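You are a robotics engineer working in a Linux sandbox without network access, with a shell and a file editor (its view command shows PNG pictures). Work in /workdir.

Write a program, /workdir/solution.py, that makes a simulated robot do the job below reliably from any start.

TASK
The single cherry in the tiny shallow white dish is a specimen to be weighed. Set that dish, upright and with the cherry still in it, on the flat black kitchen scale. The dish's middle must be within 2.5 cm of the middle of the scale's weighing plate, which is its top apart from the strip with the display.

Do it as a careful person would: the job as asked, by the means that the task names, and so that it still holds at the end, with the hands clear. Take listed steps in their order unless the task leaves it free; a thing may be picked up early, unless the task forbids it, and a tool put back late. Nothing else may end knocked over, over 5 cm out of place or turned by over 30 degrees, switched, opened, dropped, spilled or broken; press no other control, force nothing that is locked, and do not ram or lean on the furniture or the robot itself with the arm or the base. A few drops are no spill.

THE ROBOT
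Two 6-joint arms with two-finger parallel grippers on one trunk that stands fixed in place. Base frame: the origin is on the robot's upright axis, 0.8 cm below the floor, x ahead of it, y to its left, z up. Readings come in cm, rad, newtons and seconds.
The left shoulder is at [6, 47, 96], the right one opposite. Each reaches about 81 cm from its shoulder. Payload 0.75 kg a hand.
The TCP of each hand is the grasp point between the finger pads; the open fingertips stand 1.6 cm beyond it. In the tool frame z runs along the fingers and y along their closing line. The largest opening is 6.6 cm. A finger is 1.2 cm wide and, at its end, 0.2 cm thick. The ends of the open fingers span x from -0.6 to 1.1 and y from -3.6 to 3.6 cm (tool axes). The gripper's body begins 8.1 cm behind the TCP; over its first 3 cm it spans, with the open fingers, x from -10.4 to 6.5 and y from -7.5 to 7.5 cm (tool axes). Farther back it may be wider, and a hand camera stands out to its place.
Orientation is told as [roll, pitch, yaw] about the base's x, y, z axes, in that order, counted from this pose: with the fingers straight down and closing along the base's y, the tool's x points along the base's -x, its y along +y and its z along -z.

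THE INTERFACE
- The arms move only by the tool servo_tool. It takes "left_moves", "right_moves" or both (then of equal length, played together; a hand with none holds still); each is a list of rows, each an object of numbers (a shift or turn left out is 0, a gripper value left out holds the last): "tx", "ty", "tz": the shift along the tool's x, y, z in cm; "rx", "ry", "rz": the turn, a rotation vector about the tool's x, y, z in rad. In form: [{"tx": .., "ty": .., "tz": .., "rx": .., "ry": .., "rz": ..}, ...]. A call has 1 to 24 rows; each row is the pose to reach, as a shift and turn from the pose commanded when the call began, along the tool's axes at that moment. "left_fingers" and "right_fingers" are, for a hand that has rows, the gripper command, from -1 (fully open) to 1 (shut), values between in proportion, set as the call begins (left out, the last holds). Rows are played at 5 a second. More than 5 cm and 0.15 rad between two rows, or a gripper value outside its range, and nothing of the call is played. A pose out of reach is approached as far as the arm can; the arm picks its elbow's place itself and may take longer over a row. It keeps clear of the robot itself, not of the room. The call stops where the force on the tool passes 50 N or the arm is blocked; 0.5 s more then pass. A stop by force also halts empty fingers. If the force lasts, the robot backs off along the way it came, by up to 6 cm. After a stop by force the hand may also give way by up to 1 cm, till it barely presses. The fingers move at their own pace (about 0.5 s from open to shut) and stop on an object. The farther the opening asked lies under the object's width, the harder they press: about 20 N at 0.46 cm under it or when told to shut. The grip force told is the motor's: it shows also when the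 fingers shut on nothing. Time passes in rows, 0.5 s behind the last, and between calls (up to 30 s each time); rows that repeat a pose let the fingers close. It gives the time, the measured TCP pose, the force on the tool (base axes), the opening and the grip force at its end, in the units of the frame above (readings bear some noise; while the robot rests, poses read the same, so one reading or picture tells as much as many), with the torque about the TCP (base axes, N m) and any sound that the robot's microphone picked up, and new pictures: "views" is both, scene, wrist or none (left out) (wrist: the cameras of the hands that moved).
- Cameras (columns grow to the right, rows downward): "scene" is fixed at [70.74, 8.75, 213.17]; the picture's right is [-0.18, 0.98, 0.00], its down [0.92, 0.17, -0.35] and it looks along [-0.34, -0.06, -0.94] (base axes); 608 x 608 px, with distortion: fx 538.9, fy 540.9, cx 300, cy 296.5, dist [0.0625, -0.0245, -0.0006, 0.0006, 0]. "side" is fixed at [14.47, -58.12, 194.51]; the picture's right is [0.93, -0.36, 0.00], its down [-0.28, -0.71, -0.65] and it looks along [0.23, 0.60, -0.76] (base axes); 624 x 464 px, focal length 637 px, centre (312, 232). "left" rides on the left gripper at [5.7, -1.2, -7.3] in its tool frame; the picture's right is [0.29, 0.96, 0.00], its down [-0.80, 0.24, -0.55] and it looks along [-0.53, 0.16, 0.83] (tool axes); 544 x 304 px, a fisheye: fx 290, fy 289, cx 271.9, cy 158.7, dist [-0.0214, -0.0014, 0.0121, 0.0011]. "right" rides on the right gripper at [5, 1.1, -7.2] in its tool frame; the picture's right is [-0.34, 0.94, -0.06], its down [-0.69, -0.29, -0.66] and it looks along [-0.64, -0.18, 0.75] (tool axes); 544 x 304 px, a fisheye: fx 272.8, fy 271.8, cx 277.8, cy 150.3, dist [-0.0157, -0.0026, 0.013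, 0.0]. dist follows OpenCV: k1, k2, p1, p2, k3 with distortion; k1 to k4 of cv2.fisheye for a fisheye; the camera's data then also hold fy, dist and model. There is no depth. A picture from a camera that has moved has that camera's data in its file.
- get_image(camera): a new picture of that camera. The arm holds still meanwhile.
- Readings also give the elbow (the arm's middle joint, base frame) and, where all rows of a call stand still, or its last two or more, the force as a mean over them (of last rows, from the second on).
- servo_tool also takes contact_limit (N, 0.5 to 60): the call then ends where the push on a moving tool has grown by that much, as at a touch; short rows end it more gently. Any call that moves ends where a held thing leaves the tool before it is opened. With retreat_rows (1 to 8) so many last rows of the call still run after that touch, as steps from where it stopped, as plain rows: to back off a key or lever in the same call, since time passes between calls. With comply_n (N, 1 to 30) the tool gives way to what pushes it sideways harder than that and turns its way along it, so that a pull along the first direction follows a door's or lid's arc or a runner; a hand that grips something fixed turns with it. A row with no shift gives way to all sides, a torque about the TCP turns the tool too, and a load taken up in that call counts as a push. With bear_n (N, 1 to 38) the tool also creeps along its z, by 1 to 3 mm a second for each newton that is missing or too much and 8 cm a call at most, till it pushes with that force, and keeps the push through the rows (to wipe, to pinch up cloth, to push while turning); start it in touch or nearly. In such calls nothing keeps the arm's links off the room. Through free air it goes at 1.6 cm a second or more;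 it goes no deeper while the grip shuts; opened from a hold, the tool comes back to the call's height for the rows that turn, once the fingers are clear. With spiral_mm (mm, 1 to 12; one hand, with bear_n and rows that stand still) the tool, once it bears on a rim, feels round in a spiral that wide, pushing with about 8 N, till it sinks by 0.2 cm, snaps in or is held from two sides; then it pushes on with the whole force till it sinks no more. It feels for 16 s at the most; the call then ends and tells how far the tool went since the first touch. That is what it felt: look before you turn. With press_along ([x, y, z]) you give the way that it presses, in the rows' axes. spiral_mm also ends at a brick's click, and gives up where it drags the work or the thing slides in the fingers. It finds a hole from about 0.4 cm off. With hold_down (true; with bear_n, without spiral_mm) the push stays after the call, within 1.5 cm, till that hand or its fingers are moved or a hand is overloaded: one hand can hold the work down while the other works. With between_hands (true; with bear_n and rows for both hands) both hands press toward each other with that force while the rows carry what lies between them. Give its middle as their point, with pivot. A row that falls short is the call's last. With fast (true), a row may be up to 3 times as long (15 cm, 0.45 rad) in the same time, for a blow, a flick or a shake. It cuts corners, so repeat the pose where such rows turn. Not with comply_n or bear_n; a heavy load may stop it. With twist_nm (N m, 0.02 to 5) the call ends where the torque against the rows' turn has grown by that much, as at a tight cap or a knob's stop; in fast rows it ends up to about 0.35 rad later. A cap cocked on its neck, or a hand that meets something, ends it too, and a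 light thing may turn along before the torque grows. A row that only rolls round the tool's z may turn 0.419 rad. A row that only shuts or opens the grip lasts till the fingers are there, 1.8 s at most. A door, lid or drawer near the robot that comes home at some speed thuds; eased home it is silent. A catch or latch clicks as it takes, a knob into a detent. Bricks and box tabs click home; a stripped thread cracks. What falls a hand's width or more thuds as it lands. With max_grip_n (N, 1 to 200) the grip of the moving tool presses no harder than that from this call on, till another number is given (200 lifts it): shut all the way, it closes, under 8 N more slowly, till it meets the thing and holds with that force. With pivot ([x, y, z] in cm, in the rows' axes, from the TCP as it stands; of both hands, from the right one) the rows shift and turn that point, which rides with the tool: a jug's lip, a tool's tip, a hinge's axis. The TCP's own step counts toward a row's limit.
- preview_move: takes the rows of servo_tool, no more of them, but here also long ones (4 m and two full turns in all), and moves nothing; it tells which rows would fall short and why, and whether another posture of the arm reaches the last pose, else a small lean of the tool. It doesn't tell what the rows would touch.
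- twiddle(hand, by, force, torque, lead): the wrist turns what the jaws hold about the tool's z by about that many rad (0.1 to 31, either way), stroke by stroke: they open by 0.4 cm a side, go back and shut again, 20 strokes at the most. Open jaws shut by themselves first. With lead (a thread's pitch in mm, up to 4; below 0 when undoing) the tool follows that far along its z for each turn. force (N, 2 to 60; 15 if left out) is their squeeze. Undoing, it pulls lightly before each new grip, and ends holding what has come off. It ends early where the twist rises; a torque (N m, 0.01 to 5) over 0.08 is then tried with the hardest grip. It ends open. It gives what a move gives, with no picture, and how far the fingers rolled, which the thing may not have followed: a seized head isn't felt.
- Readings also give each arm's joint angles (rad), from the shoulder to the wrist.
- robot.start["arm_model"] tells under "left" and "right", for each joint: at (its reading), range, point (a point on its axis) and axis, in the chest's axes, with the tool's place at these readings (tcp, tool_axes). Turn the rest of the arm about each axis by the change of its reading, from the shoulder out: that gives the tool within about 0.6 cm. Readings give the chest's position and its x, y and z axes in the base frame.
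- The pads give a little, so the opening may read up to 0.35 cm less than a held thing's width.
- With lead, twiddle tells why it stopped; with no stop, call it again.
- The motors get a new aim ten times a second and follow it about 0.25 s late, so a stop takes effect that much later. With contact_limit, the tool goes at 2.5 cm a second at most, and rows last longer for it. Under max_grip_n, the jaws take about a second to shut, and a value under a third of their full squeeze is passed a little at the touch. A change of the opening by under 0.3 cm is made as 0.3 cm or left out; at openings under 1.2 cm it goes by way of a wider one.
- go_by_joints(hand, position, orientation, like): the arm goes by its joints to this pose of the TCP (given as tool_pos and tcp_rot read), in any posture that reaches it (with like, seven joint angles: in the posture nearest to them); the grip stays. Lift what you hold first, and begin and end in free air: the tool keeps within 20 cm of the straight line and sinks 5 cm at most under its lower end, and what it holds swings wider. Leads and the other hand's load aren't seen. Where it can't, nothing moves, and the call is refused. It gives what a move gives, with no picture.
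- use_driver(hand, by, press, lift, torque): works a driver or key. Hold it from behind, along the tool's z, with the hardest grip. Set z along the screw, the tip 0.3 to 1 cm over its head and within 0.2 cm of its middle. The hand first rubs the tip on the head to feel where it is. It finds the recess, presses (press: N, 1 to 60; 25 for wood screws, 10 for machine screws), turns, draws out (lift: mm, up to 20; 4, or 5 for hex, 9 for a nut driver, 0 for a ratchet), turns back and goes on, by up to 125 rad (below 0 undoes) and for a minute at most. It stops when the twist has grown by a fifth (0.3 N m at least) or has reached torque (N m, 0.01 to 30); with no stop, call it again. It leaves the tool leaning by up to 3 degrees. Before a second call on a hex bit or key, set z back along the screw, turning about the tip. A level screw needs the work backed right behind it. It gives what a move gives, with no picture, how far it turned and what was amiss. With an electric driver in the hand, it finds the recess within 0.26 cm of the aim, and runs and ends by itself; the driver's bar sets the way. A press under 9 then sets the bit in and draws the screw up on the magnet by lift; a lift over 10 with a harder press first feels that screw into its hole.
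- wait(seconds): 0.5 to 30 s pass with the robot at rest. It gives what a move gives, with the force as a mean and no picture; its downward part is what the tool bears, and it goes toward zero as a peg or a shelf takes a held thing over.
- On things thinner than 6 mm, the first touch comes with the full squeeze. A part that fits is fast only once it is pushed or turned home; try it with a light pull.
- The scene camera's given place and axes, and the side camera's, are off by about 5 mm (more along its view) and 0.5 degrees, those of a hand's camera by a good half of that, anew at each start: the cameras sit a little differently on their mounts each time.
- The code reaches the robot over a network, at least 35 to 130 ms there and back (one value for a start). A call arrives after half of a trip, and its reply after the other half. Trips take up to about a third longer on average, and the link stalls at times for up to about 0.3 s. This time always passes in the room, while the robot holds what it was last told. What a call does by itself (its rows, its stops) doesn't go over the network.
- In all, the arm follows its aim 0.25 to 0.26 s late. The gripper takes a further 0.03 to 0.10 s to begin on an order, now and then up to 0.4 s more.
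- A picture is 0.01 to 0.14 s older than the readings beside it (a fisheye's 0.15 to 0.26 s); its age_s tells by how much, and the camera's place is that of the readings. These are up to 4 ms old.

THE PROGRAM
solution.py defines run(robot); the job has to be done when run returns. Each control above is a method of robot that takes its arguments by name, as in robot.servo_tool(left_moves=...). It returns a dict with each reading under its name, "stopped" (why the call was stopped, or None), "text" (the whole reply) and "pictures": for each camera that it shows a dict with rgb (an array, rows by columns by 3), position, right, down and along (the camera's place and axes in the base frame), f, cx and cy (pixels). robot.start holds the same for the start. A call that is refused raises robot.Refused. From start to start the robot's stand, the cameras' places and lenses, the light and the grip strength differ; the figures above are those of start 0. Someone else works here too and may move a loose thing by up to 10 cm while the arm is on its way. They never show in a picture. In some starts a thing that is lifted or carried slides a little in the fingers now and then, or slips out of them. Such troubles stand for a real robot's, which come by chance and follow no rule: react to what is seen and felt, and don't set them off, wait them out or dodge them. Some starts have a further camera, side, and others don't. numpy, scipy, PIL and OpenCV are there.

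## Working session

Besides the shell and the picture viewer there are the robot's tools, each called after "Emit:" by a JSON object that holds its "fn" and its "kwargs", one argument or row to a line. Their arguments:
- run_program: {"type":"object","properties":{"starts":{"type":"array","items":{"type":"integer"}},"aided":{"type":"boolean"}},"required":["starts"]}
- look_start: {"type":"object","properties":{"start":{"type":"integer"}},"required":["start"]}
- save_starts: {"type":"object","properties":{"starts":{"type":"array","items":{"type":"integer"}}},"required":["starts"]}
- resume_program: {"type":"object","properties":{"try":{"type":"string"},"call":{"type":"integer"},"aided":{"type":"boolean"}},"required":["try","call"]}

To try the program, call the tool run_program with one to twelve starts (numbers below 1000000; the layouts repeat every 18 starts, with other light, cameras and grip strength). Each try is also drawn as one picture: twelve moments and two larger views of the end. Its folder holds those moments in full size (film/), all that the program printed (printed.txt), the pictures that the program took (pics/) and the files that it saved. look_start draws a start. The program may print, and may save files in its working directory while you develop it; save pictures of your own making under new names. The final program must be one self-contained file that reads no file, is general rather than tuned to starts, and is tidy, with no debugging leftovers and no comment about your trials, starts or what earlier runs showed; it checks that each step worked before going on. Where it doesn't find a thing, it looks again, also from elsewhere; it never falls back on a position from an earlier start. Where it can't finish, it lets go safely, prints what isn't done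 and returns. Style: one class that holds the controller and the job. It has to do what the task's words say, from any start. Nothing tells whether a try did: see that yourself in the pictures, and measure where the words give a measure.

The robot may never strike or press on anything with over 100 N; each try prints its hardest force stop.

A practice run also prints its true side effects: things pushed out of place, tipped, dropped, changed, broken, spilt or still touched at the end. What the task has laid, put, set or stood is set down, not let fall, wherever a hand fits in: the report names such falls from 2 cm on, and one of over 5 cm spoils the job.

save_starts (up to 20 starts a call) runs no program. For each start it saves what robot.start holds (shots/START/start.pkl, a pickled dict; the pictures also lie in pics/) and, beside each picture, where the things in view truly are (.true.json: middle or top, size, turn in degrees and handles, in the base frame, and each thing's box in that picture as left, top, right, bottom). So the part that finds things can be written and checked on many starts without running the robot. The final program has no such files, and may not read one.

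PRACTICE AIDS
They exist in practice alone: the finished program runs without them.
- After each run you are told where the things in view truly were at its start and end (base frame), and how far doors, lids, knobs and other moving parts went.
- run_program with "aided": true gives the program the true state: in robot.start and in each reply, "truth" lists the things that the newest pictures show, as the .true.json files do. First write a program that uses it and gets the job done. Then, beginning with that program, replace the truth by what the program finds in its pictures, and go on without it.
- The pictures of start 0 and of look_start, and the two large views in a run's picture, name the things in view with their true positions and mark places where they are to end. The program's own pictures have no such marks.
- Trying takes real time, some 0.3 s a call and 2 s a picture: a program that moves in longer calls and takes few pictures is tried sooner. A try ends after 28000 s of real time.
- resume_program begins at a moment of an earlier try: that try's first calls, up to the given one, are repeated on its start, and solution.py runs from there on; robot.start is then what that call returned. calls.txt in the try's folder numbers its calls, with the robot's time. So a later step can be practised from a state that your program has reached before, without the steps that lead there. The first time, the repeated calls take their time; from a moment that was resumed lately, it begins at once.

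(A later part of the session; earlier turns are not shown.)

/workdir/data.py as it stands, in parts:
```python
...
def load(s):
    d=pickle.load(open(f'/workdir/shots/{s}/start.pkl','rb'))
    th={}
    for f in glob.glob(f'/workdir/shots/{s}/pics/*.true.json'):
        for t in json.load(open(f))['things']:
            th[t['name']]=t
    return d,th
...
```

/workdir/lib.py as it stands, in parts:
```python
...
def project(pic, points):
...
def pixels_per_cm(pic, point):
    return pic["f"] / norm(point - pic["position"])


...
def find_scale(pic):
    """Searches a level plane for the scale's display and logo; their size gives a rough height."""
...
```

Emit:
{"fn": "run_program", "kwargs": {
  "starts": [100,101,102,103,104,105,106,107,108,109,110,111]
}}

```text
start 100: the program ran to its end; ended at 64 s after 30 calls; force stops 0; side effects: none; picture: runs/015_start100/film.png
truly, at the start (base frame, cm): salt dish middle [54.3, 0.6, 107.8], turned 76.0 degrees; kitchen scale pan top [54.6, 17.9, 108.5], turned -136.0 degrees; kitchen scale tare button middle [42.7, 21.9, 108.6], slid to -0.0 (shut 0.0, open 0.2); postcard middle [58.5, 33.9, 106.6], turned -46.0 degrees; postcard middle [65.6, 39.2, 112.6], turned -46.0 degrees; kitchen scale middle [53.2, 19.3, 107.5], turned -136.0 degrees; postcard middle [66.5, 40.1, 112.6], turned -46.0 degrees; postcard rack middle [66.5, 40.1, 110.7], turned -136.0 degrees; postcard middle [67.4, 41.0, 112.6], turned -46.0 degrees; seed booklet cover middle [74.1, 44.5, 113.3], turned to 0.0 degrees (shut 0.0, open 175.0); seed booklet middle [74.5, 44.2, 113.3], turned -136.0 degrees; memo pencil middle [69.8, 57.2, 133.5], turned -77.0 degrees
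truly, at the end (base frame, cm): salt dish middle [55.0, 18.1, 109.7], turned 116.0 degrees; kitchen scale pan top [54.6, 17.9, 108.5], turned -136.0 degrees; kitchen scale tare button middle [42.7, 21.9, 108.6], slid to -0.0 (shut 0.0, open 0.2); kitchen scale middle [53.2, 19.3, 107.5], turned -136.0 degrees; cherry middle [55.1, 18.0, 110.0], turned -99.0 degrees; postcard middle [58.5, 33.9, 106.6], turned -46.0 degrees
truly, parts that move: kitchen scale tare button slides from 0 (shut) to 2 (open) mm: -0 at the start, -0 to -0 on the way, -0 at the end; seed booklet cover turns from 0 (shut) to 175 (open) degrees: 0 at the start, 0 to 0 on the way, 0 at the end
Done: the dish is 0.4 cm from the middle of the plate, with its cherry.

start 101: the program ran to its end; ended at 59 s after 30 calls; force stops 0; side effects: none; picture: runs/015_start101/film.png
truly, at the start (base frame, cm): salt dish middle [58.9, 4.5, 108.5], turned 80.0 degrees; kitchen scale pan top [57.8, 21.8, 109.2], turned -132.0 degrees; kitchen scale tare button middle [45.7, 24.9, 109.3], slid to -0.0 (shut 0.0, open 0.2); postcard middle [60.5, 38.0, 107.3], turned -42.0 degrees; kitchen scale middle [56.4, 23.1, 108.3], turned -132.0 degrees; postcard middle [67.3, 43.9, 113.3], turned -42.0 degrees; postcard middle [68.1, 44.8, 113.3], turned -42.0 degrees; postcard rack middle [68.1, 44.9, 111.4], turned -132.0 degrees; postcard middle [69.0, 45.8, 113.3], turned -42.0 degrees; fork middle [49.5, 19.4, 86.0], turned 48.0 degrees
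truly, at the end (base frame, cm): salt dish middle [57.6, 21.8, 110.4], turned 93.0 degrees; kitchen scale pan top [57.8, 21.8, 109.2], turned -132.0 degrees; kitchen scale tare button middle [45.7, 24.9, 109.3], slid to -0.0 (shut 0.0, open 0.2); cherry middle [56.4, 22.6, 110.8], turned -80.0 degrees; kitchen scale middle [56.4, 23.1, 108.3], turned -132.0 degrees; postcard middle [60.5, 38.0, 107.3], turned -42.0 degrees
truly, parts that move: kitchen scale tare button slides from 0 (shut) to 2 (open) mm: -0 at the start, -0 to -0 on the way, -0 at the end; sideboard cutlery drawer slides from 0 (shut) to 320 (open) mm: 41.5 at the start, 41.5 to 41.5 on the way, 41.5 at the end
Done: the dish is 0.3 cm from the middle of the plate, with its cherry.

start 102: the program ran to its end; ended at 59 s after 31 calls; force stops 0; side effects: none; picture: runs/015_start102/film.png
truly, at the start (base frame, cm): salt dish middle [52.0, 0.5, 105.8], turned 77.0 degrees; kitchen scale pan top [51.8, 17.5, 106.5], turned -135.0 degrees; kitchen scale tare button middle [40.1, 21.1, 106.6], slid to -0.0 (shut 0.0, open 0.2); postcard middle [55.3, 33.2, 104.6], turned -45.0 degrees; postcard middle [62.1, 38.6, 110.5], turned -45.0 degrees; postcard middle [63.0, 39.5, 110.5], turned -45.0 degrees; postcard middle [63.9, 40.4, 110.5], turned -45.0 degrees; postcard rack middle [63.0, 39.5, 108.6], turned -135.0 degrees; kitchen scale middle [50.5, 18.8, 105.5], turned -135.0 degrees; seed booklet cover middle [70.3, 44.0, 111.2], turned to 0.0 degrees (shut 0.0, open 175.0); seed booklet middle [70.7, 43.6, 111.2], turned -135.0 degrees; receipt book cover middle [72.3, 42.0, 111.8], turned to -0.0 degrees (shut 0.0, open 175.0); receipt book middle [72.7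, 41.7, 111.9], turned -135.0 degrees; stamp book cover middle [74.1, 40.1, 112.5], turned to 0.0 degrees (shut 0.0, open 175.0)
truly, at the end (base frame, cm): salt dish middle [52.0, 17.6, 107.7], turned 84.0 degrees; kitchen scale pan top [51.8, 17.5, 106.5], turned -135.0 degrees; kitchen scale tare button middle [40.1, 21.1, 106.6], slid to -0.0 (shut 0.0, open 0.2); kitchen scale middle [50.5, 18.8, 105.5], turned -135.0 degrees; cherry middle [52.1, 17.5, 108.0], turned -138.0 degrees; postcard middle [55.3, 33.2, 104.6], turned -45.0 degrees; postcard middle [62.1, 38.6, 110.5], turned -45.0 degrees; postcard middle [63.0, 39.5, 110.5], turned -45.0 degrees; postcard middle [63.9, 40.4, 110.5], turned -45.0 degrees; postcard rack middle [63.0, 39.5, 108.6], turned -135.0 degrees
truly, parts that move: kitchen scale tare button slides from 0 (shut) to 2 (open) mm: -0 at the start, -0 to -0 on the way, -0 at the end; seed booklet cover turns from 0 (shut) to 175 (open) degrees: 0 at the start, 0 to 0 on the way, 0 at the end; receipt book cover turns from 0 (shut) to 175 (open) degrees: -0 at the start, -0 to -0 on the way, -0 at the end; stamp book cover turns from 0 (shut) to 175 (open) degrees: 0 at the start, 0 to 0 on the way, 0 at the end; sideboard cutlery drawer slides from 0 (shut) to 313 (open) mm: 0 at the start, 0 to 0 on the way, 0 at the end
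Done: the dish is 0.1 cm from the middle of the plate, with its cherry.

start 103: the program ran to its end; ended at 120 s after 56 calls; force stops 0; side effects: none; picture: runs/015_start103/film.png
truly, at the start (base frame, cm): salt dish middle [62.3, -7.0, 108.2], turned 79.0 degrees; kitchen scale pan top [61.5, 10.5, 108.9], turned -133.0 degrees; kitchen scale tare button middle [49.3, 13.8, 109.1], slid to -0.0 (shut 0.0, open 0.2); postcard middle [64.5, 26.9, 107.0], turned -43.0 degrees; postcard middle [71.4, 32.7, 113.1], turned -43.0 degrees; postcard middle [72.2, 33.6, 113.1], turned -43.0 degrees; postcard rack middle [72.3, 33.6, 111.1], turned -133.0 degrees; postcard middle [73.1, 34.6, 113.1], turned -43.0 degrees
truly, at the end (base frame, cm): salt dish middle [61.3, 11.4, 110.2], turned 77.0 degrees; kitchen scale pan top [61.5, 10.5, 108.9], turned -133.0 degrees; kitchen scale tare button middle [49.3, 13.8, 109.1], slid to -0.0 (shut 0.0, open 0.2); postcard middle [64.5, 26.9, 107.0], turned -43.0 degrees; kitchen scale middle [60.1, 11.8, 108.0], turned -133.0 degrees
truly, parts that move: kitchen scale tare button slides from 0 (shut) to 2 (open) mm: -0 at the start, -0 to -0 on the way, -0 at the end; sideboard cutlery drawer slides from 0 (shut) to 323 (open) mm: 0 at the start, 0 to 0 on the way, 0 at the end; seed booklet cover turns from 0 (shut) to 175 (open) degrees: 0 at the start, 0 to 0 on the way, 0 at the end; receipt book cover turns from 0 (shut) to 175 (open) degrees: -0 at the start, -0 to -0 on the way, -0 at the end
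Done: the dish is 0.9 cm from the middle of the plate, with its cherry.

start 104: the program ran to its end; ended at 61 s after 31 calls; force stops 0; side effects: none; picture: runs/015_start104/film.png
truly, at the start (base frame, cm): salt dish middle [43.6, -3.3, 107.9], turned 28.0 degrees; kitchen scale pan top [56.7, 8.1, 108.6], turned 176.0 degrees; russet apple middle [52.0, -44.7, 110.2], turned 156.0 degrees; strawberry middle [40.2, -26.9, 109.9], turned 8.0 degrees; strawberry middle [42.6, -27.4, 108.7], turned -82.0 degrees; strawberry middle [45.0, -27.6, 109.7], turned -128.0 degrees; half baguette middle [54.7, -39.3, 121.0]; strawberry middle [40.4, -24.2, 108.9], turned 9.0 degrees; glass fruit bowl middle [56.5, -45.1, 112.7], turned 55.0 degrees; half baguette middle [56.5, -46.9, 120.7]; dessert bowl middle [43.0, -24.8, 109.9], turned 118.0 degrees; strawberry middle [43.2, -24.8, 109.5], turned 97.0 degrees; postcard middle [42.2, -70.3, 106.8], turned -114.0 degrees; strawberry middle [45.6, -25.3, 108.7], turned -81.0 degrees; half baguette middle [56.7, -43.1, 125.7]; russet apple middle [58.3, -49.0, 110.3], turned 84.0 degrees
truly, at the end (base frame, cm): salt dish middle [57.1, 8.2, 109.9], turned 26.0 degrees; kitchen scale pan top [56.7, 8.1, 108.7], turned 176.0 degrees; russet apple middle [52.0, -44.7, 110.2], turned 156.0 degrees; strawberry middle [40.2, -26.9, 109.9], turned 8.0 degrees; strawberry middle [42.6, -27.4, 108.7], turned -82.0 degrees; half baguette middle [54.7, -39.3, 121.0]; half baguette middle [56.5, -46.9, 120.7]; strawberry middle [45.0, -27.6, 109.7], turned -128.0 degrees; strawberry middle [40.4, -24.2, 108.9], turned 9.0 degrees; half baguette middle [56.7, -43.1, 125.7]; dessert bowl middle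 [43.0, -24.8, 109.9], turned 118.0 degrees; strawberry middle [43.2, -24.8, 109.5], turned 97.0 degrees; glass fruit bowl middle [56.5, -45.1, 112.7], turned 55.0 degrees; postcard middle [42.2, -70.3, 106.8], turned -114.0 degrees; strawberry middle [45.6, -25.3, 108.7], turned -81.0 degrees; strawberry middle [41.0, -21.6, 110.1], turned 59.0 degrees
truly, parts that move: kitchen scale tare button slides from 0 (shut) to 2 (open) mm: -0 at the start, -0 to -0 on the way, -0 at the end; sideboard cutlery drawer slides from 0 (shut) to 321 (open) mm: 0 at the start, 0 to 0 on the way, 0 at the end
Done: the dish is 0.3 cm from the middle of the plate, with its cherry.

start 105: the program ran to its end; ended at 62 s after 31 calls; force stops 0; side effects: none; picture: runs/015_start105/film.png
truly, at the start (base frame, cm): salt dish middle [42.8, -10.4, 104.9], turned 27.0 degrees; kitchen scale pan top [55.5, 0.4, 105.5], turned 175.0 degrees; strawberry middle [38.7, -28.8, 106.8], turned 28.0 degrees; russet apple middle [50.3, -50.6, 107.0], turned 155.0 degrees; half baguette middle [53.3, -45.2, 117.4]; strawberry middle [41.1, -28.5, 105.6], turned -62.0 degrees; strawberry middle [38.1, -26.3, 105.8], turned 29.0 degrees; half baguette middle [54.6, -52.7, 117.1]; strawberry middle [43.4, -27.9, 106.5], turned -108.0 degrees; dessert bowl middle [40.6, -26.0, 106.7], turned 138.0 degrees; half baguette middle [54.8, -48.9, 121.8]; strawberry middle [40.8, -26.0, 106.4], turned 117.0 degrees; glass fruit bowl middle [54.6, -50.9, 109.4], turned 54.0 degrees; strawberry middle [37.8, -23.7, 106.9], turned 79.0 degrees; strawberry middle [43.2, -25.6, 105.6], turned -62.0 degrees; strawberry middle [40.1, -23.5, 105.7], turned 167.0 degrees
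truly, at the end (base frame, cm): salt dish middle [55.4, 0.3, 106.7], turned 20.0 degrees; kitchen scale pan top [55.5, 0.4, 105.5], turned 175.0 degrees; half baguette middle [53.3, -45.2, 117.4]; strawberry middle [38.7, -28.8, 106.8], turned 28.0 degrees; russet apple middle [50.3, -50.6, 107.0], turned 155.0 degrees; half baguette middle [54.8, -48.9, 121.8]; half baguette middle [54.6, -52.7, 117.1]; strawberry middle [41.1, -28.5, 105.6], turned -62.0 degrees; strawberry middle [38.1, -26.3, 105.8], turned 29.0 degrees; dessert bowl middle [40.6, -26.0, 106.7], turned 138.0 degrees; strawberry middle [43.4, -27.9, 106.5], turned -108.0 degrees; strawberry middle [40.8, -26.0, 106.4], turned 117.0 degrees; strawberry middle [37.8, -23.7, 106.9], turned 79.0 degrees; glass fruit bowl middle [54.6, -50.9, 109.4], turned 54.0 degrees; strawberry middle [43.2, -25.6, 105.6], turned -62.0 degrees; strawberry middle [40.1, -23.5, 105.7], turned 167.0 degrees
truly, parts that move: kitchen scale tare button slides from 0 (shut) to 2 (open) mm: -0 at the start, -0 to -0 on the way, -0 at the end
Done: the dish is 0.4 cm from the middle of the plate, with its cherry.

start 106: the program ran to its end; ended at 60 s after 31 calls; force stops 0; side effects: none; picture: runs/015_start106/film.png
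truly, at the start (base frame, cm): salt dish middle [44.8, 5.3, 108.3], turned 27.0 degrees; kitchen scale pan top [58.2, 16.8, 109.0], turned 175.0 degrees; postcard middle [42.8, -62.3, 107.1], turned -115.0 degrees; russet apple middle [52.9, -36.6, 110.6], turned 155.0 degrees; half baguette middle [57.4, -38.8, 121.2]; glass fruit bowl middle [57.4, -37.0, 113.0], turned 54.0 degrees; russet apple middle [59.3, -41.0, 110.7], turned 83.0 degrees; kitchen scale tare button middle [53.2, 28.4, 109.1], slid to -0.0 (shut 0.0, open 0.2); half baguette middle [55.7, -31.2, 121.5]; strawberry middle [39.3, -18.2, 110.3], turned -1.0 degrees; strawberry middle [41.6, -19.1, 109.1], turned -91.0 degrees; strawberry middle [44.0, -19.7, 110.0], turned -137.0 degrees; half baguette middle [57.6, -35.0, 126.2]; meringue middle [42.6, -75.7, 109.2], turned 47.0 degrees; russet apple middle [59.9, -33.3, 110.8], turned -148.0 degrees; dessert bowl middle [42.4, -16.6, 110.2], turned 109.0 degrees
truly, at the end (base frame, cm): salt dish middle [58.2, 16.8, 110.2], turned 31.0 degrees; kitchen scale pan top [58.2, 16.8, 109.0], turned 175.0 degrees; postcard middle [42.8, -62.3, 107.1], turned -115.0 degrees; russet apple middle [52.9, -36.6, 110.6], turned 155.0 degrees; half baguette middle [57.4, -38.8, 121.2]; half baguette middle [55.7, -31.2, 121.5]; glass fruit bowl middle [57.4, -37.0, 113.0], turned 54.0 degrees; half baguette middle [57.6, -35.0, 126.2]; strawberry middle [39.3, -18.2, 110.3], turned -1.0 degrees; kitchen scale tare button middle [53.2, 28.4, 109.1], slid to -0.0 (shut 0.0, open 0.2); strawberry middle [41.6, -19.1, 109.1], turned -91.0 degrees; russet apple middle [59.3, -41.0, 110.7], turned 83.0 degrees; strawberry middle [44.0, -19.7, 110.0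], turned -137.0 degrees; dessert bowl middle [42.4, -16.6, 110.2], turned 109.0 degrees; strawberry middle [42.7, -16.7, 109.9], turned 88.0 degrees; strawberry middle [40.0, -15.5, 109.2], turned -1.0 degrees
truly, parts that move: kitchen scale tare button slides from 0 (shut) to 2 (open) mm: -0 at the start, -0 to -0 on the way, -0 at the end; sideboard cutlery drawer slides from 0 (shut) to 324 (open) mm: 58.2 at the start, 58.2 to 58.2 on the way, 58.2 at the end
Done: the dish is 0.1 cm from the middle of the plate, with its cherry.

start 107: the program ran to its end; ended at 59 s after 30 calls; force stops 0; side effects: none; picture: runs/015_start107/film.png
truly, at the start (base frame, cm): salt dish middle [41.4, -17.0, 108.3], turned 36.0 degrees; kitchen scale pan top [52.9, -3.8, 109.0], turned -176.0 degrees; strawberry middle [41.8, -42.0, 110.3], turned 2.0 degrees; strawberry middle [42.3, -39.3, 109.2], turned 3.0 degrees; strawberry middle [44.1, -42.8, 109.0], turned -88.0 degrees; dessert bowl middle [44.8, -40.2, 110.2], turned 112.0 degrees; strawberry middle [45.0, -40.3, 109.8], turned 91.0 degrees; strawberry middle [43.2, -36.8, 110.4], turned 53.0 degrees; strawberry middle [46.5, -43.3, 110.0], turned -134.0 degrees; strawberry middle [45.5, -37.6, 109.1], turned 141.0 degrees; strawberry middle [47.4, -41.0, 109.0], turned -88.0 degrees; strawberry middle [47.9, -38.5, 109.9], turned 96.0 degrees; russet apple middle [55.5, -57.2, 110.5], turned 164.0 degrees; half baguette middle [57.4, -51.4, 121.4]; strawberry middle [50.9, -28.7, 109.9], turned 13.0 degrees; strawberry middle [53.5, -29.3, 109.2], turned 103.0 degrees
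truly, at the end (base frame, cm): salt dish middle [53.2, -3.9, 110.2], turned 46.0 degrees; kitchen scale pan top [52.9, -3.8, 109.0], turned -176.0 degrees; strawberry middle [43.2, -36.8, 110.4], turned 53.0 degrees; strawberry middle [42.3, -39.3, 109.2], turned 3.0 degrees; strawberry middle [41.8, -42.0, 110.3], turned 2.0 degrees; dessert bowl middle [44.8, -40.2, 110.2], turned 112.0 degrees; strawberry middle [45.5, -37.6, 109.1], turned 141.0 degrees; strawberry middle [45.0, -40.3, 109.8], turned 91.0 degrees; strawberry middle [44.1, -42.8, 109.0], turned -88.0 degrees; strawberry middle [47.9, -38.5, 109.9], turned 96.0 degrees; strawberry middle [46.5, -43.3, 110.0], turned -134.0 degrees; strawberry middle [47.4, -41.0, 109.0], turned -88.0 degrees; strawberry middle [50.9, -28.7, 109.9], turned 13.0 degrees; strawberry middle [51.1, -26.0, 109.1], turned -74.0 degrees; strawberry middle [51.8, -23.4, 109.6], turned 75.0 degrees; strawberry middle [53.5, -29.3, 109.2], turned 103.0 degrees
truly, parts that move: sideboard cutlery drawer slides from 0 (shut) to 323 (open) mm: 52.9 at the start, 52.9 to 52.9 on the way, 52.9 at the end; kitchen scale tare button slides from 0 (shut) to 2 (open) mm: -0 at the start, -0 to -0 on the way, -0 at the end
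Done: the dish is 0.4 cm from the middle of the plate, with its cherry.

start 108: the program ran to its end; ended at 55 s after 28 calls; force stops 0; side effects: none; picture: runs/015_start108/film.png
truly, at the start (base frame, cm): salt dish middle [41.9, -13.9, 108.2], turned 32.0 degrees; kitchen scale pan top [53.9, -1.5, 108.9], turned -180.0 degrees; strawberry middle [40.2, -37.5, 110.2], turned 13.0 degrees; strawberry middle [42.7, -37.8, 108.9], turned -77.0 degrees; strawberry middle [40.3, -34.8, 109.1], turned 13.0 degrees; dessert bowl middle [42.9, -35.2, 110.1], turned 123.0 degrees; strawberry middle [45.1, -37.8, 109.9], turned -123.0 degrees; strawberry middle [43.1, -35.3, 109.7], turned 102.0 degrees; strawberry middle [40.7, -32.2, 110.3], turned 64.0 degrees; strawberry middle [45.5, -35.5, 108.9], turned -77.0 degrees; strawberry middle [43.0, -32.6, 109.0], turned 152.0 degrees; strawberry middle [45.6, -33.0, 109.8], turned 106.0 degrees; russet apple middle [53.4, -54.3, 110.4], turned 160.0 degrees; half baguette middle [55.6, -48.7, 121.1]; glass fruit bowl middle [57.8, -54.3, 112.9], turned 59.0 degrees; strawberry middle [53.2, -30.2, 109.8], turned -3.0 degrees
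truly, at the end (base frame, cm): salt dish middle [53.9, -1.6, 110.1], turned 38.0 degrees; kitchen scale pan top [53.9, -1.5, 108.9], turned -180.0 degrees; strawberry middle [40.7, -32.2, 110.3], turned 64.0 degrees; strawberry middle [40.3, -34.8, 109.1], turned 13.0 degrees; strawberry middle [40.2, -37.5, 110.2], turned 13.0 degrees; dessert bowl middle [42.9, -35.2, 110.1], turned 123.0 degrees; strawberry middle [43.0, -32.6, 109.0], turned 152.0 degrees; strawberry middle [43.1, -35.3, 109.7], turned 102.0 degrees; strawberry middle [42.7, -37.8, 108.9], turned -77.0 degrees; strawberry middle [45.6, -33.0, 109.8], turned 106.0 degrees; strawberry middle [45.1, -37.8, 109.9], turned -123.0 degrees; strawberry middle [45.5, -35.5, 108.9], turned -77.0 degrees; strawberry middle [53.2, -30.2, 109.8], turned -3.0 degrees; strawberry middle [54.1, -27.8, 109.0], turned -90.0 degrees; strawberry middle [55.5, -31.5, 109.1], turned 87.0 degrees; strawberry middle [55.4, -25.5, 109.5], turned 59.0 degrees
truly, parts that move: kitchen scale tare button slides from 0 (shut) to 2 (open) mm: -0 at the start, -0 to -0 on the way, -0 at the end; sideboard cutlery drawer slides from 0 (shut) to 318 (open) mm: 0 at the start, 0 to 0 on the way, 0 at the end
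Done: the dish is 0.1 cm from the middle of the plate, with its cherry.

start 109: the program ran to its end; ended at 58 s after 29 calls; force stops 0; side effects: none; picture: runs/015_start109/film.png
truly, at the start (base frame, cm): salt dish middle [53.3, 63.2, 103.1], turned 125.0 degrees; kitchen scale pan top [40.6, 74.2, 103.8], turned -87.0 degrees; kitchen scale tare button middle [30.3, 67.9, 103.9], slid to -0.0 (shut 0.0, open 0.2); postcard middle [31.3, 87.0, 102.0], turned 3.0 degrees; kitchen scale middle [38.8, 74.1, 102.9], turned -87.0 degrees; postcard middle [31.8, 95.6, 107.8], turned 3.0 degrees; postcard middle [31.8, 96.8, 107.8], turned 3.0 degrees; postcard middle [31.7, 98.0, 107.8], turned 3.0 degrees; postcard rack middle [31.8, 96.8, 105.9], turned -87.0 degrees; memo pencil middle [21.2, 109.9, 128.0], turned -47.0 degrees; pencil string middle [21.2, 109.9, 136.9]; seed booklet cover middle [33.2, 105.1, 108.4], turned to 0.0 degrees (shut 0.0, open 175.0); seed booklet middle [33.7, 105.2, 108.5], turned -87.0 degrees; receipt book cover middle [35.9, 105.2, 109.1], turned to -0.0 degrees (shut 0.0, open 175.0); receipt book middle [36.5, 105.3, 109.1], turned -87.0 degrees; stamp book cover middle [38.6, 105.4, 109.7], turned to 0.0 degrees (shut 0.0, open 175.0)
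truly, at the end (base frame, cm): salt dish middle [40.4, 75.4, 105.0], turned 148.0 degrees; kitchen scale pan top [40.6, 74.2, 103.8], turned -87.0 degrees; kitchen scale tare button middle [30.3, 67.9, 103.9], slid to -0.0 (shut 0.0, open 0.2); cherry middle [39.9, 74.7, 105.3], turned -75.0 degrees; kitchen scale middle [38.8, 74.1, 102.9], turned -87.0 degrees; postcard middle [31.3, 87.0, 102.0], turned 3.0 degrees; postcard middle [31.8, 95.6, 107.8], turned 3.0 degrees; strawberry middle [59.5, 76.9, 104.4], turned 135.0 degrees; postcard middle [31.8, 96.8, 107.8], turned 3.0 degrees; strawberry middle [61.3, 75.0, 103.9], turned -14.0 degrees; postcard middle [31.7, 98.0, 107.8], turned 3.0 degrees; postcard rack middle [31.8, 96.8, 105.9], turned -87.0 degrees; strawberry middle [63.4, 73.7, 104.7], turned 73.0 degrees
truly, parts that move: kitchen scale tare button slides from 0 (shut) to 2 (open) mm: -0 at the start, -0 to -0 on the way, -0 at the end; seed booklet cover turns from 0 (shut) to 175 (open) degrees: 0 at the start, 0 to 0 on the way, 0 at the end; receipt book cover turns from 0 (shut) to 175 (open) degrees: -0 at the start, -0 to -0 on the way, -0 at the end; stamp book cover turns from 0 (shut) to 175 (open) degrees: 0 at the start, 0 to 0 on the way, 0 at the end
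Done: the dish is 1.1 cm from the middle of the plate, with its cherry.

start 110: the program ran to its end; ended at 58 s after 30 calls; force stops 0; side effects: none; picture: runs/015_start110/film.png
truly, at the start (base frame, cm): salt dish middle [53.3, 2.5, 103.5], turned 78.0 degrees; kitchen scale pan top [52.8, 19.3, 104.1], turned -134.0 degrees; kitchen scale tare button middle [41.2, 22.6, 104.3], slid to -0.0 (shut 0.0, open 0.2); postcard middle [55.9, 34.9, 102.3], turned -44.0 degrees; postcard middle [62.6, 40.4, 108.1], turned -44.0 degrees; postcard middle [63.4, 41.2, 108.1], turned -44.0 degrees; postcard middle [64.3, 42.1, 108.1], turned -44.0 degrees; postcard rack middle [63.5, 41.3, 106.3], turned -134.0 degrees; kitchen scale middle [51.5, 20.6, 103.2], turned -134.0 degrees; memo pencil middle [65.9, 57.9, 128.4], turned -162.0 degrees; seed booklet cover middle [70.5, 45.8, 108.8], turned to 0.0 degrees (shut 0.0, open 175.0); seed booklet middle [71.0, 45.5, 108.8], turned -134.0 degrees; receipt book cover middle [72.5, 43.9, 109.4], turned to -0.0 degrees (shut 0.0, open 175.0); pencil string middle [65.9, 57.9, 137.4]; receipt book middle [72.9, 43.6, 109.5], turned -134.0 degrees
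truly, at the end (base frame, cm): salt dish middle [53.3, 19.8, 105.3], turned 95.0 degrees; kitchen scale pan top [52.8, 19.3, 104.1], turned -134.0 degrees; kitchen scale tare button middle [41.2, 22.6, 104.3], slid to -0.0 (shut 0.0, open 0.2); kitchen scale middle [51.5, 20.6, 103.2], turned -134.0 degrees; cherry middle [52.6, 20.4, 105.7], turned -106.0 degrees; postcard middle [55.9, 34.9, 102.3], turned -44.0 degrees; postcard middle [62.6, 40.4, 108.1], turned -44.0 degrees; postcard middle [63.4, 41.2, 108.1], turned -44.0 degrees
truly, parts that move: kitchen scale tare button slides from 0 (shut) to 2 (open) mm: -0 at the start, -0 to -0 on the way, -0 at the end; seed booklet cover turns from 0 (shut) to 175 (open) degrees: 0 at the start, 0 to 0 on the way, 0 at the end; receipt book cover turns from 0 (shut) to 175 (open) degrees: -0 at the start, -0 to -0 on the way, -0 at the end; sideboard cutlery drawer slides from 0 (shut) to 310 (open) mm: 0 at the start, 0 to 0 on the way, 0 at the end
Done: the dish is 0.6 cm from the middle of the plate, with its cherry.

start 111: the program ran to its end; ended at 56 s after 28 calls; force stops 0; side effects: none; picture: runs/015_start111/film.png
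truly, at the start (base frame, cm): salt dish middle [55.7, 42.7, 103.7], turned 121.0 degrees; kitchen scale pan top [44.0, 54.6, 104.4], turned -91.0 degrees; kitchen scale tare button middle [33.2, 49.2, 104.5], slid to -0.0 (shut 0.0, open 0.2); kitchen scale middle [42.1, 54.6, 103.4], turned -91.0 degrees; cherry middle [55.7, 42.7, 104.0], turned -91.0 degrees; postcard middle [35.7, 68.1, 102.5], turned -1.0 degrees
truly, at the end (base frame, cm): salt dish middle [44.0, 54.1, 105.5], turned 141.0 degrees; kitchen scale pan top [44.0, 54.6, 104.4], turned -91.0 degrees; kitchen scale tare button middle [33.2, 49.2, 104.5], slid to -0.0 (shut 0.0, open 0.2); cherry middle [44.0, 54.5, 105.9], turned -73.0 degrees; kitchen scale middle [42.1, 54.6, 103.4], turned -91.0 degrees; postcard middle [35.7, 68.1, 102.5], turned -1.0 degrees; postcard middle [36.9, 76.6, 108.3], turned -1.0 degrees; postcard middle [36.9, 77.8, 108.3], turned -1.0 degrees; postcard middle [36.9, 79.1, 108.3], turned -1.0 degrees; postcard rack middle [36.9, 77.9, 106.5], turned -91.0 degrees
truly, parts that move: kitchen scale tare button slides from 0 (shut) to 2 (open) mm: -0 at the start, -0 to -0 on the way, -0 at the end; sideboard cutlery drawer slides from 0 (shut) to 308 (open) mm: 0 at the start, 0 to 0 on the way, 0 at the end
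Done: the dish is 0.7 cm from the middle of the plate, with its cherry.
```

View /workdir/runs/015_start103/film.png

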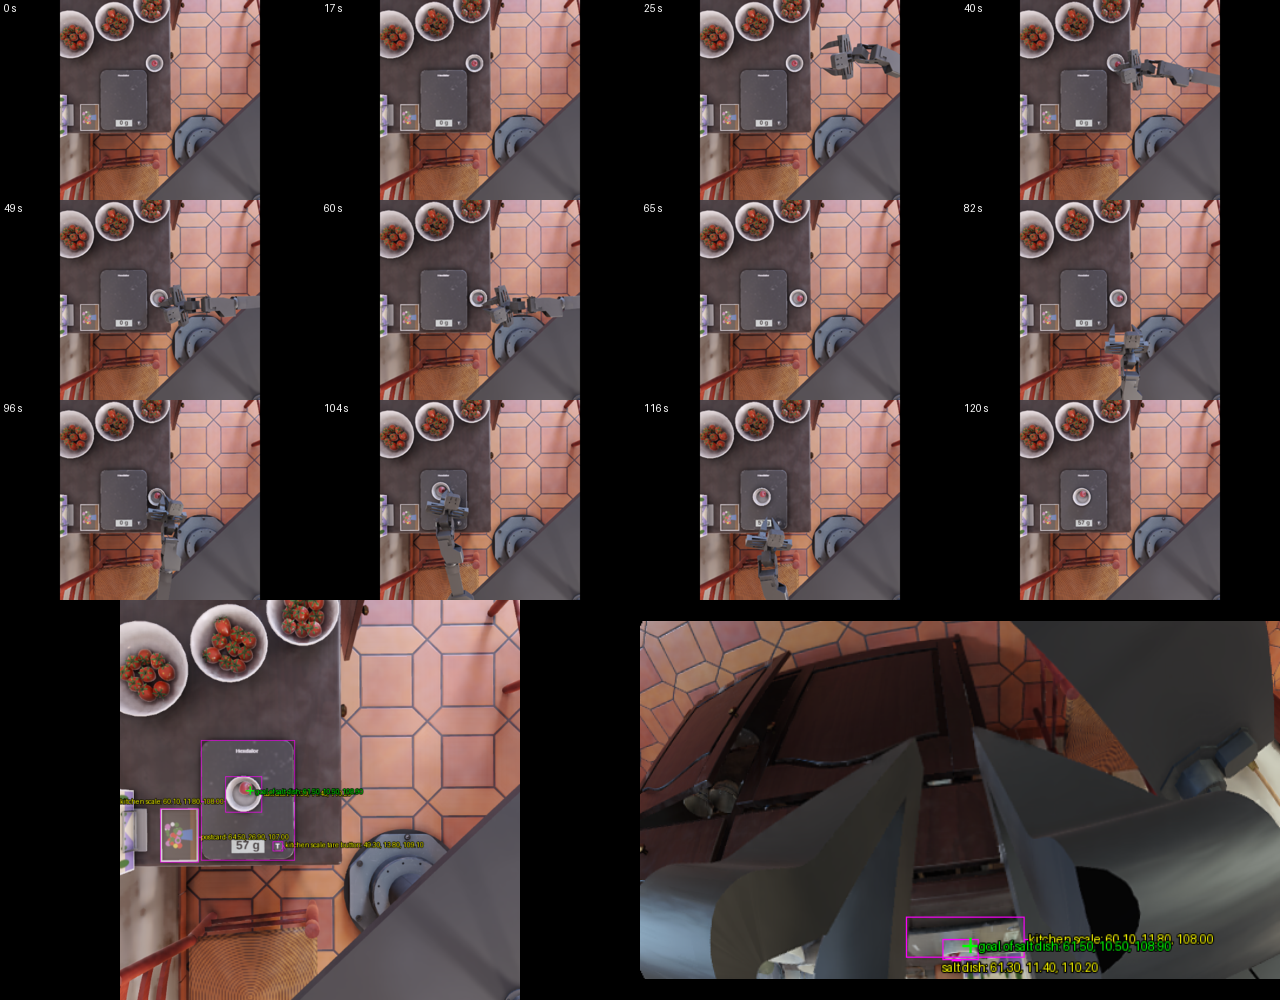

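```bash
cd /workdir && ls runs/015_start103 runs/015_start103/film runs/015_start103/pics | head -90; cat runs/015_start109/printed.txt; cat runs/015_start109/calls.txt | cut -c1-150 | tail -8
```

```text
runs/015_start103:
calls.txt
film
film.png
pics
printed.txt
solution.py

runs/015_start103/film:
00_0s.png
01_17s.png
02_25s.png
03_40s.png
04_49s.png
05_60s.png
06_65s.png
07_82s.png
08_96s.png
09_104s.png
10_116s.png
11_120s.png

runs/015_start103/pics:
000_left.json
000_left.png
000_right.json
000_right.png
000_scene.json
000_scene.png
000_side.json
000_side.png
001_scene.json
001_scene.png
008_scene.json
008_scene.png
009_right.json
009_right.png
010_right.json
010_right.png
013_right.json
013_right.png
015_right.json
015_right.png
018_right.json
018_right.png
020_right.json
020_right.png
023_right.json
023_right.png
024_scene.json
024_scene.png
026_right.json
026_right.png
037_scene.json
037_scene.png
041_scene.json
041_scene.png
042_left.json
042_left.png
044_left.json
044_left.png
047_left.json
047_left.png
049_left.json
049_left.png
052_left.json
052_left.png
054_left.json
054_left.png
057_left.json
057_left.png
058_scene.json
058_scene.png
060_left.json
060_left.png
070_scene.json
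070_scene.png
Done: the dish is 1.1 cm from the middle of the plate, with its cherry.
22 48.6 s servo_tool
23 49.7 s servo_tool
24 50.9 s servo_tool
25 52.2 s servo_tool
26 54.2 s servo_tool
27 56.2 s servo_tool
28 58.4 s servo_tool
29 58.4 s get_image
```

```bash
cd /workdir && cat > ends.py <<'E'
import sys,glob,json,numpy as np,cv2
from PIL import Image
from lib import *
tiles=[]
for d in sorted(glob.glob(sys.argv[1])):
    f=sorted(glob.glob(d+'/pics/*_scene.png'))[-1]; j=json.load(open(f[:-3]+'json'))
    pic={k:(np.array(v) if isinstance(v,list) else v) for k,v in j.items()}; pic['rgb']=np.array(Image.open(f).convert('RGB'))
    s=find_scale(pic)
    if s is None: t=cv2.resize(pic['rgb'],(300,300))
    else:
        c=project(pic,s.middle); r=int(16*pixels_per_cm(pic,s.middle))
        t=cv2.resize(cv2.getRectSubPix(pic['rgb'],(2*r,2*r),tuple(map(float,c))),(300,300),interpolation=cv2.INTER_CUBIC)
    cv2.putText(t,d.split('start')[-1],(5,20),0,0.7,(0,255,0),2); tiles.append(t)
while len(tiles)%4: tiles.append(0*tiles[0])
Image.fromarray(np.vstack([np.hstack(tiles[i:i+4]) for i in range(0,len(tiles),4)])).save(sys.argv[2])
E
python3 ends.py 'runs/015_*' ends015.png
```

```text
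(no output)
```

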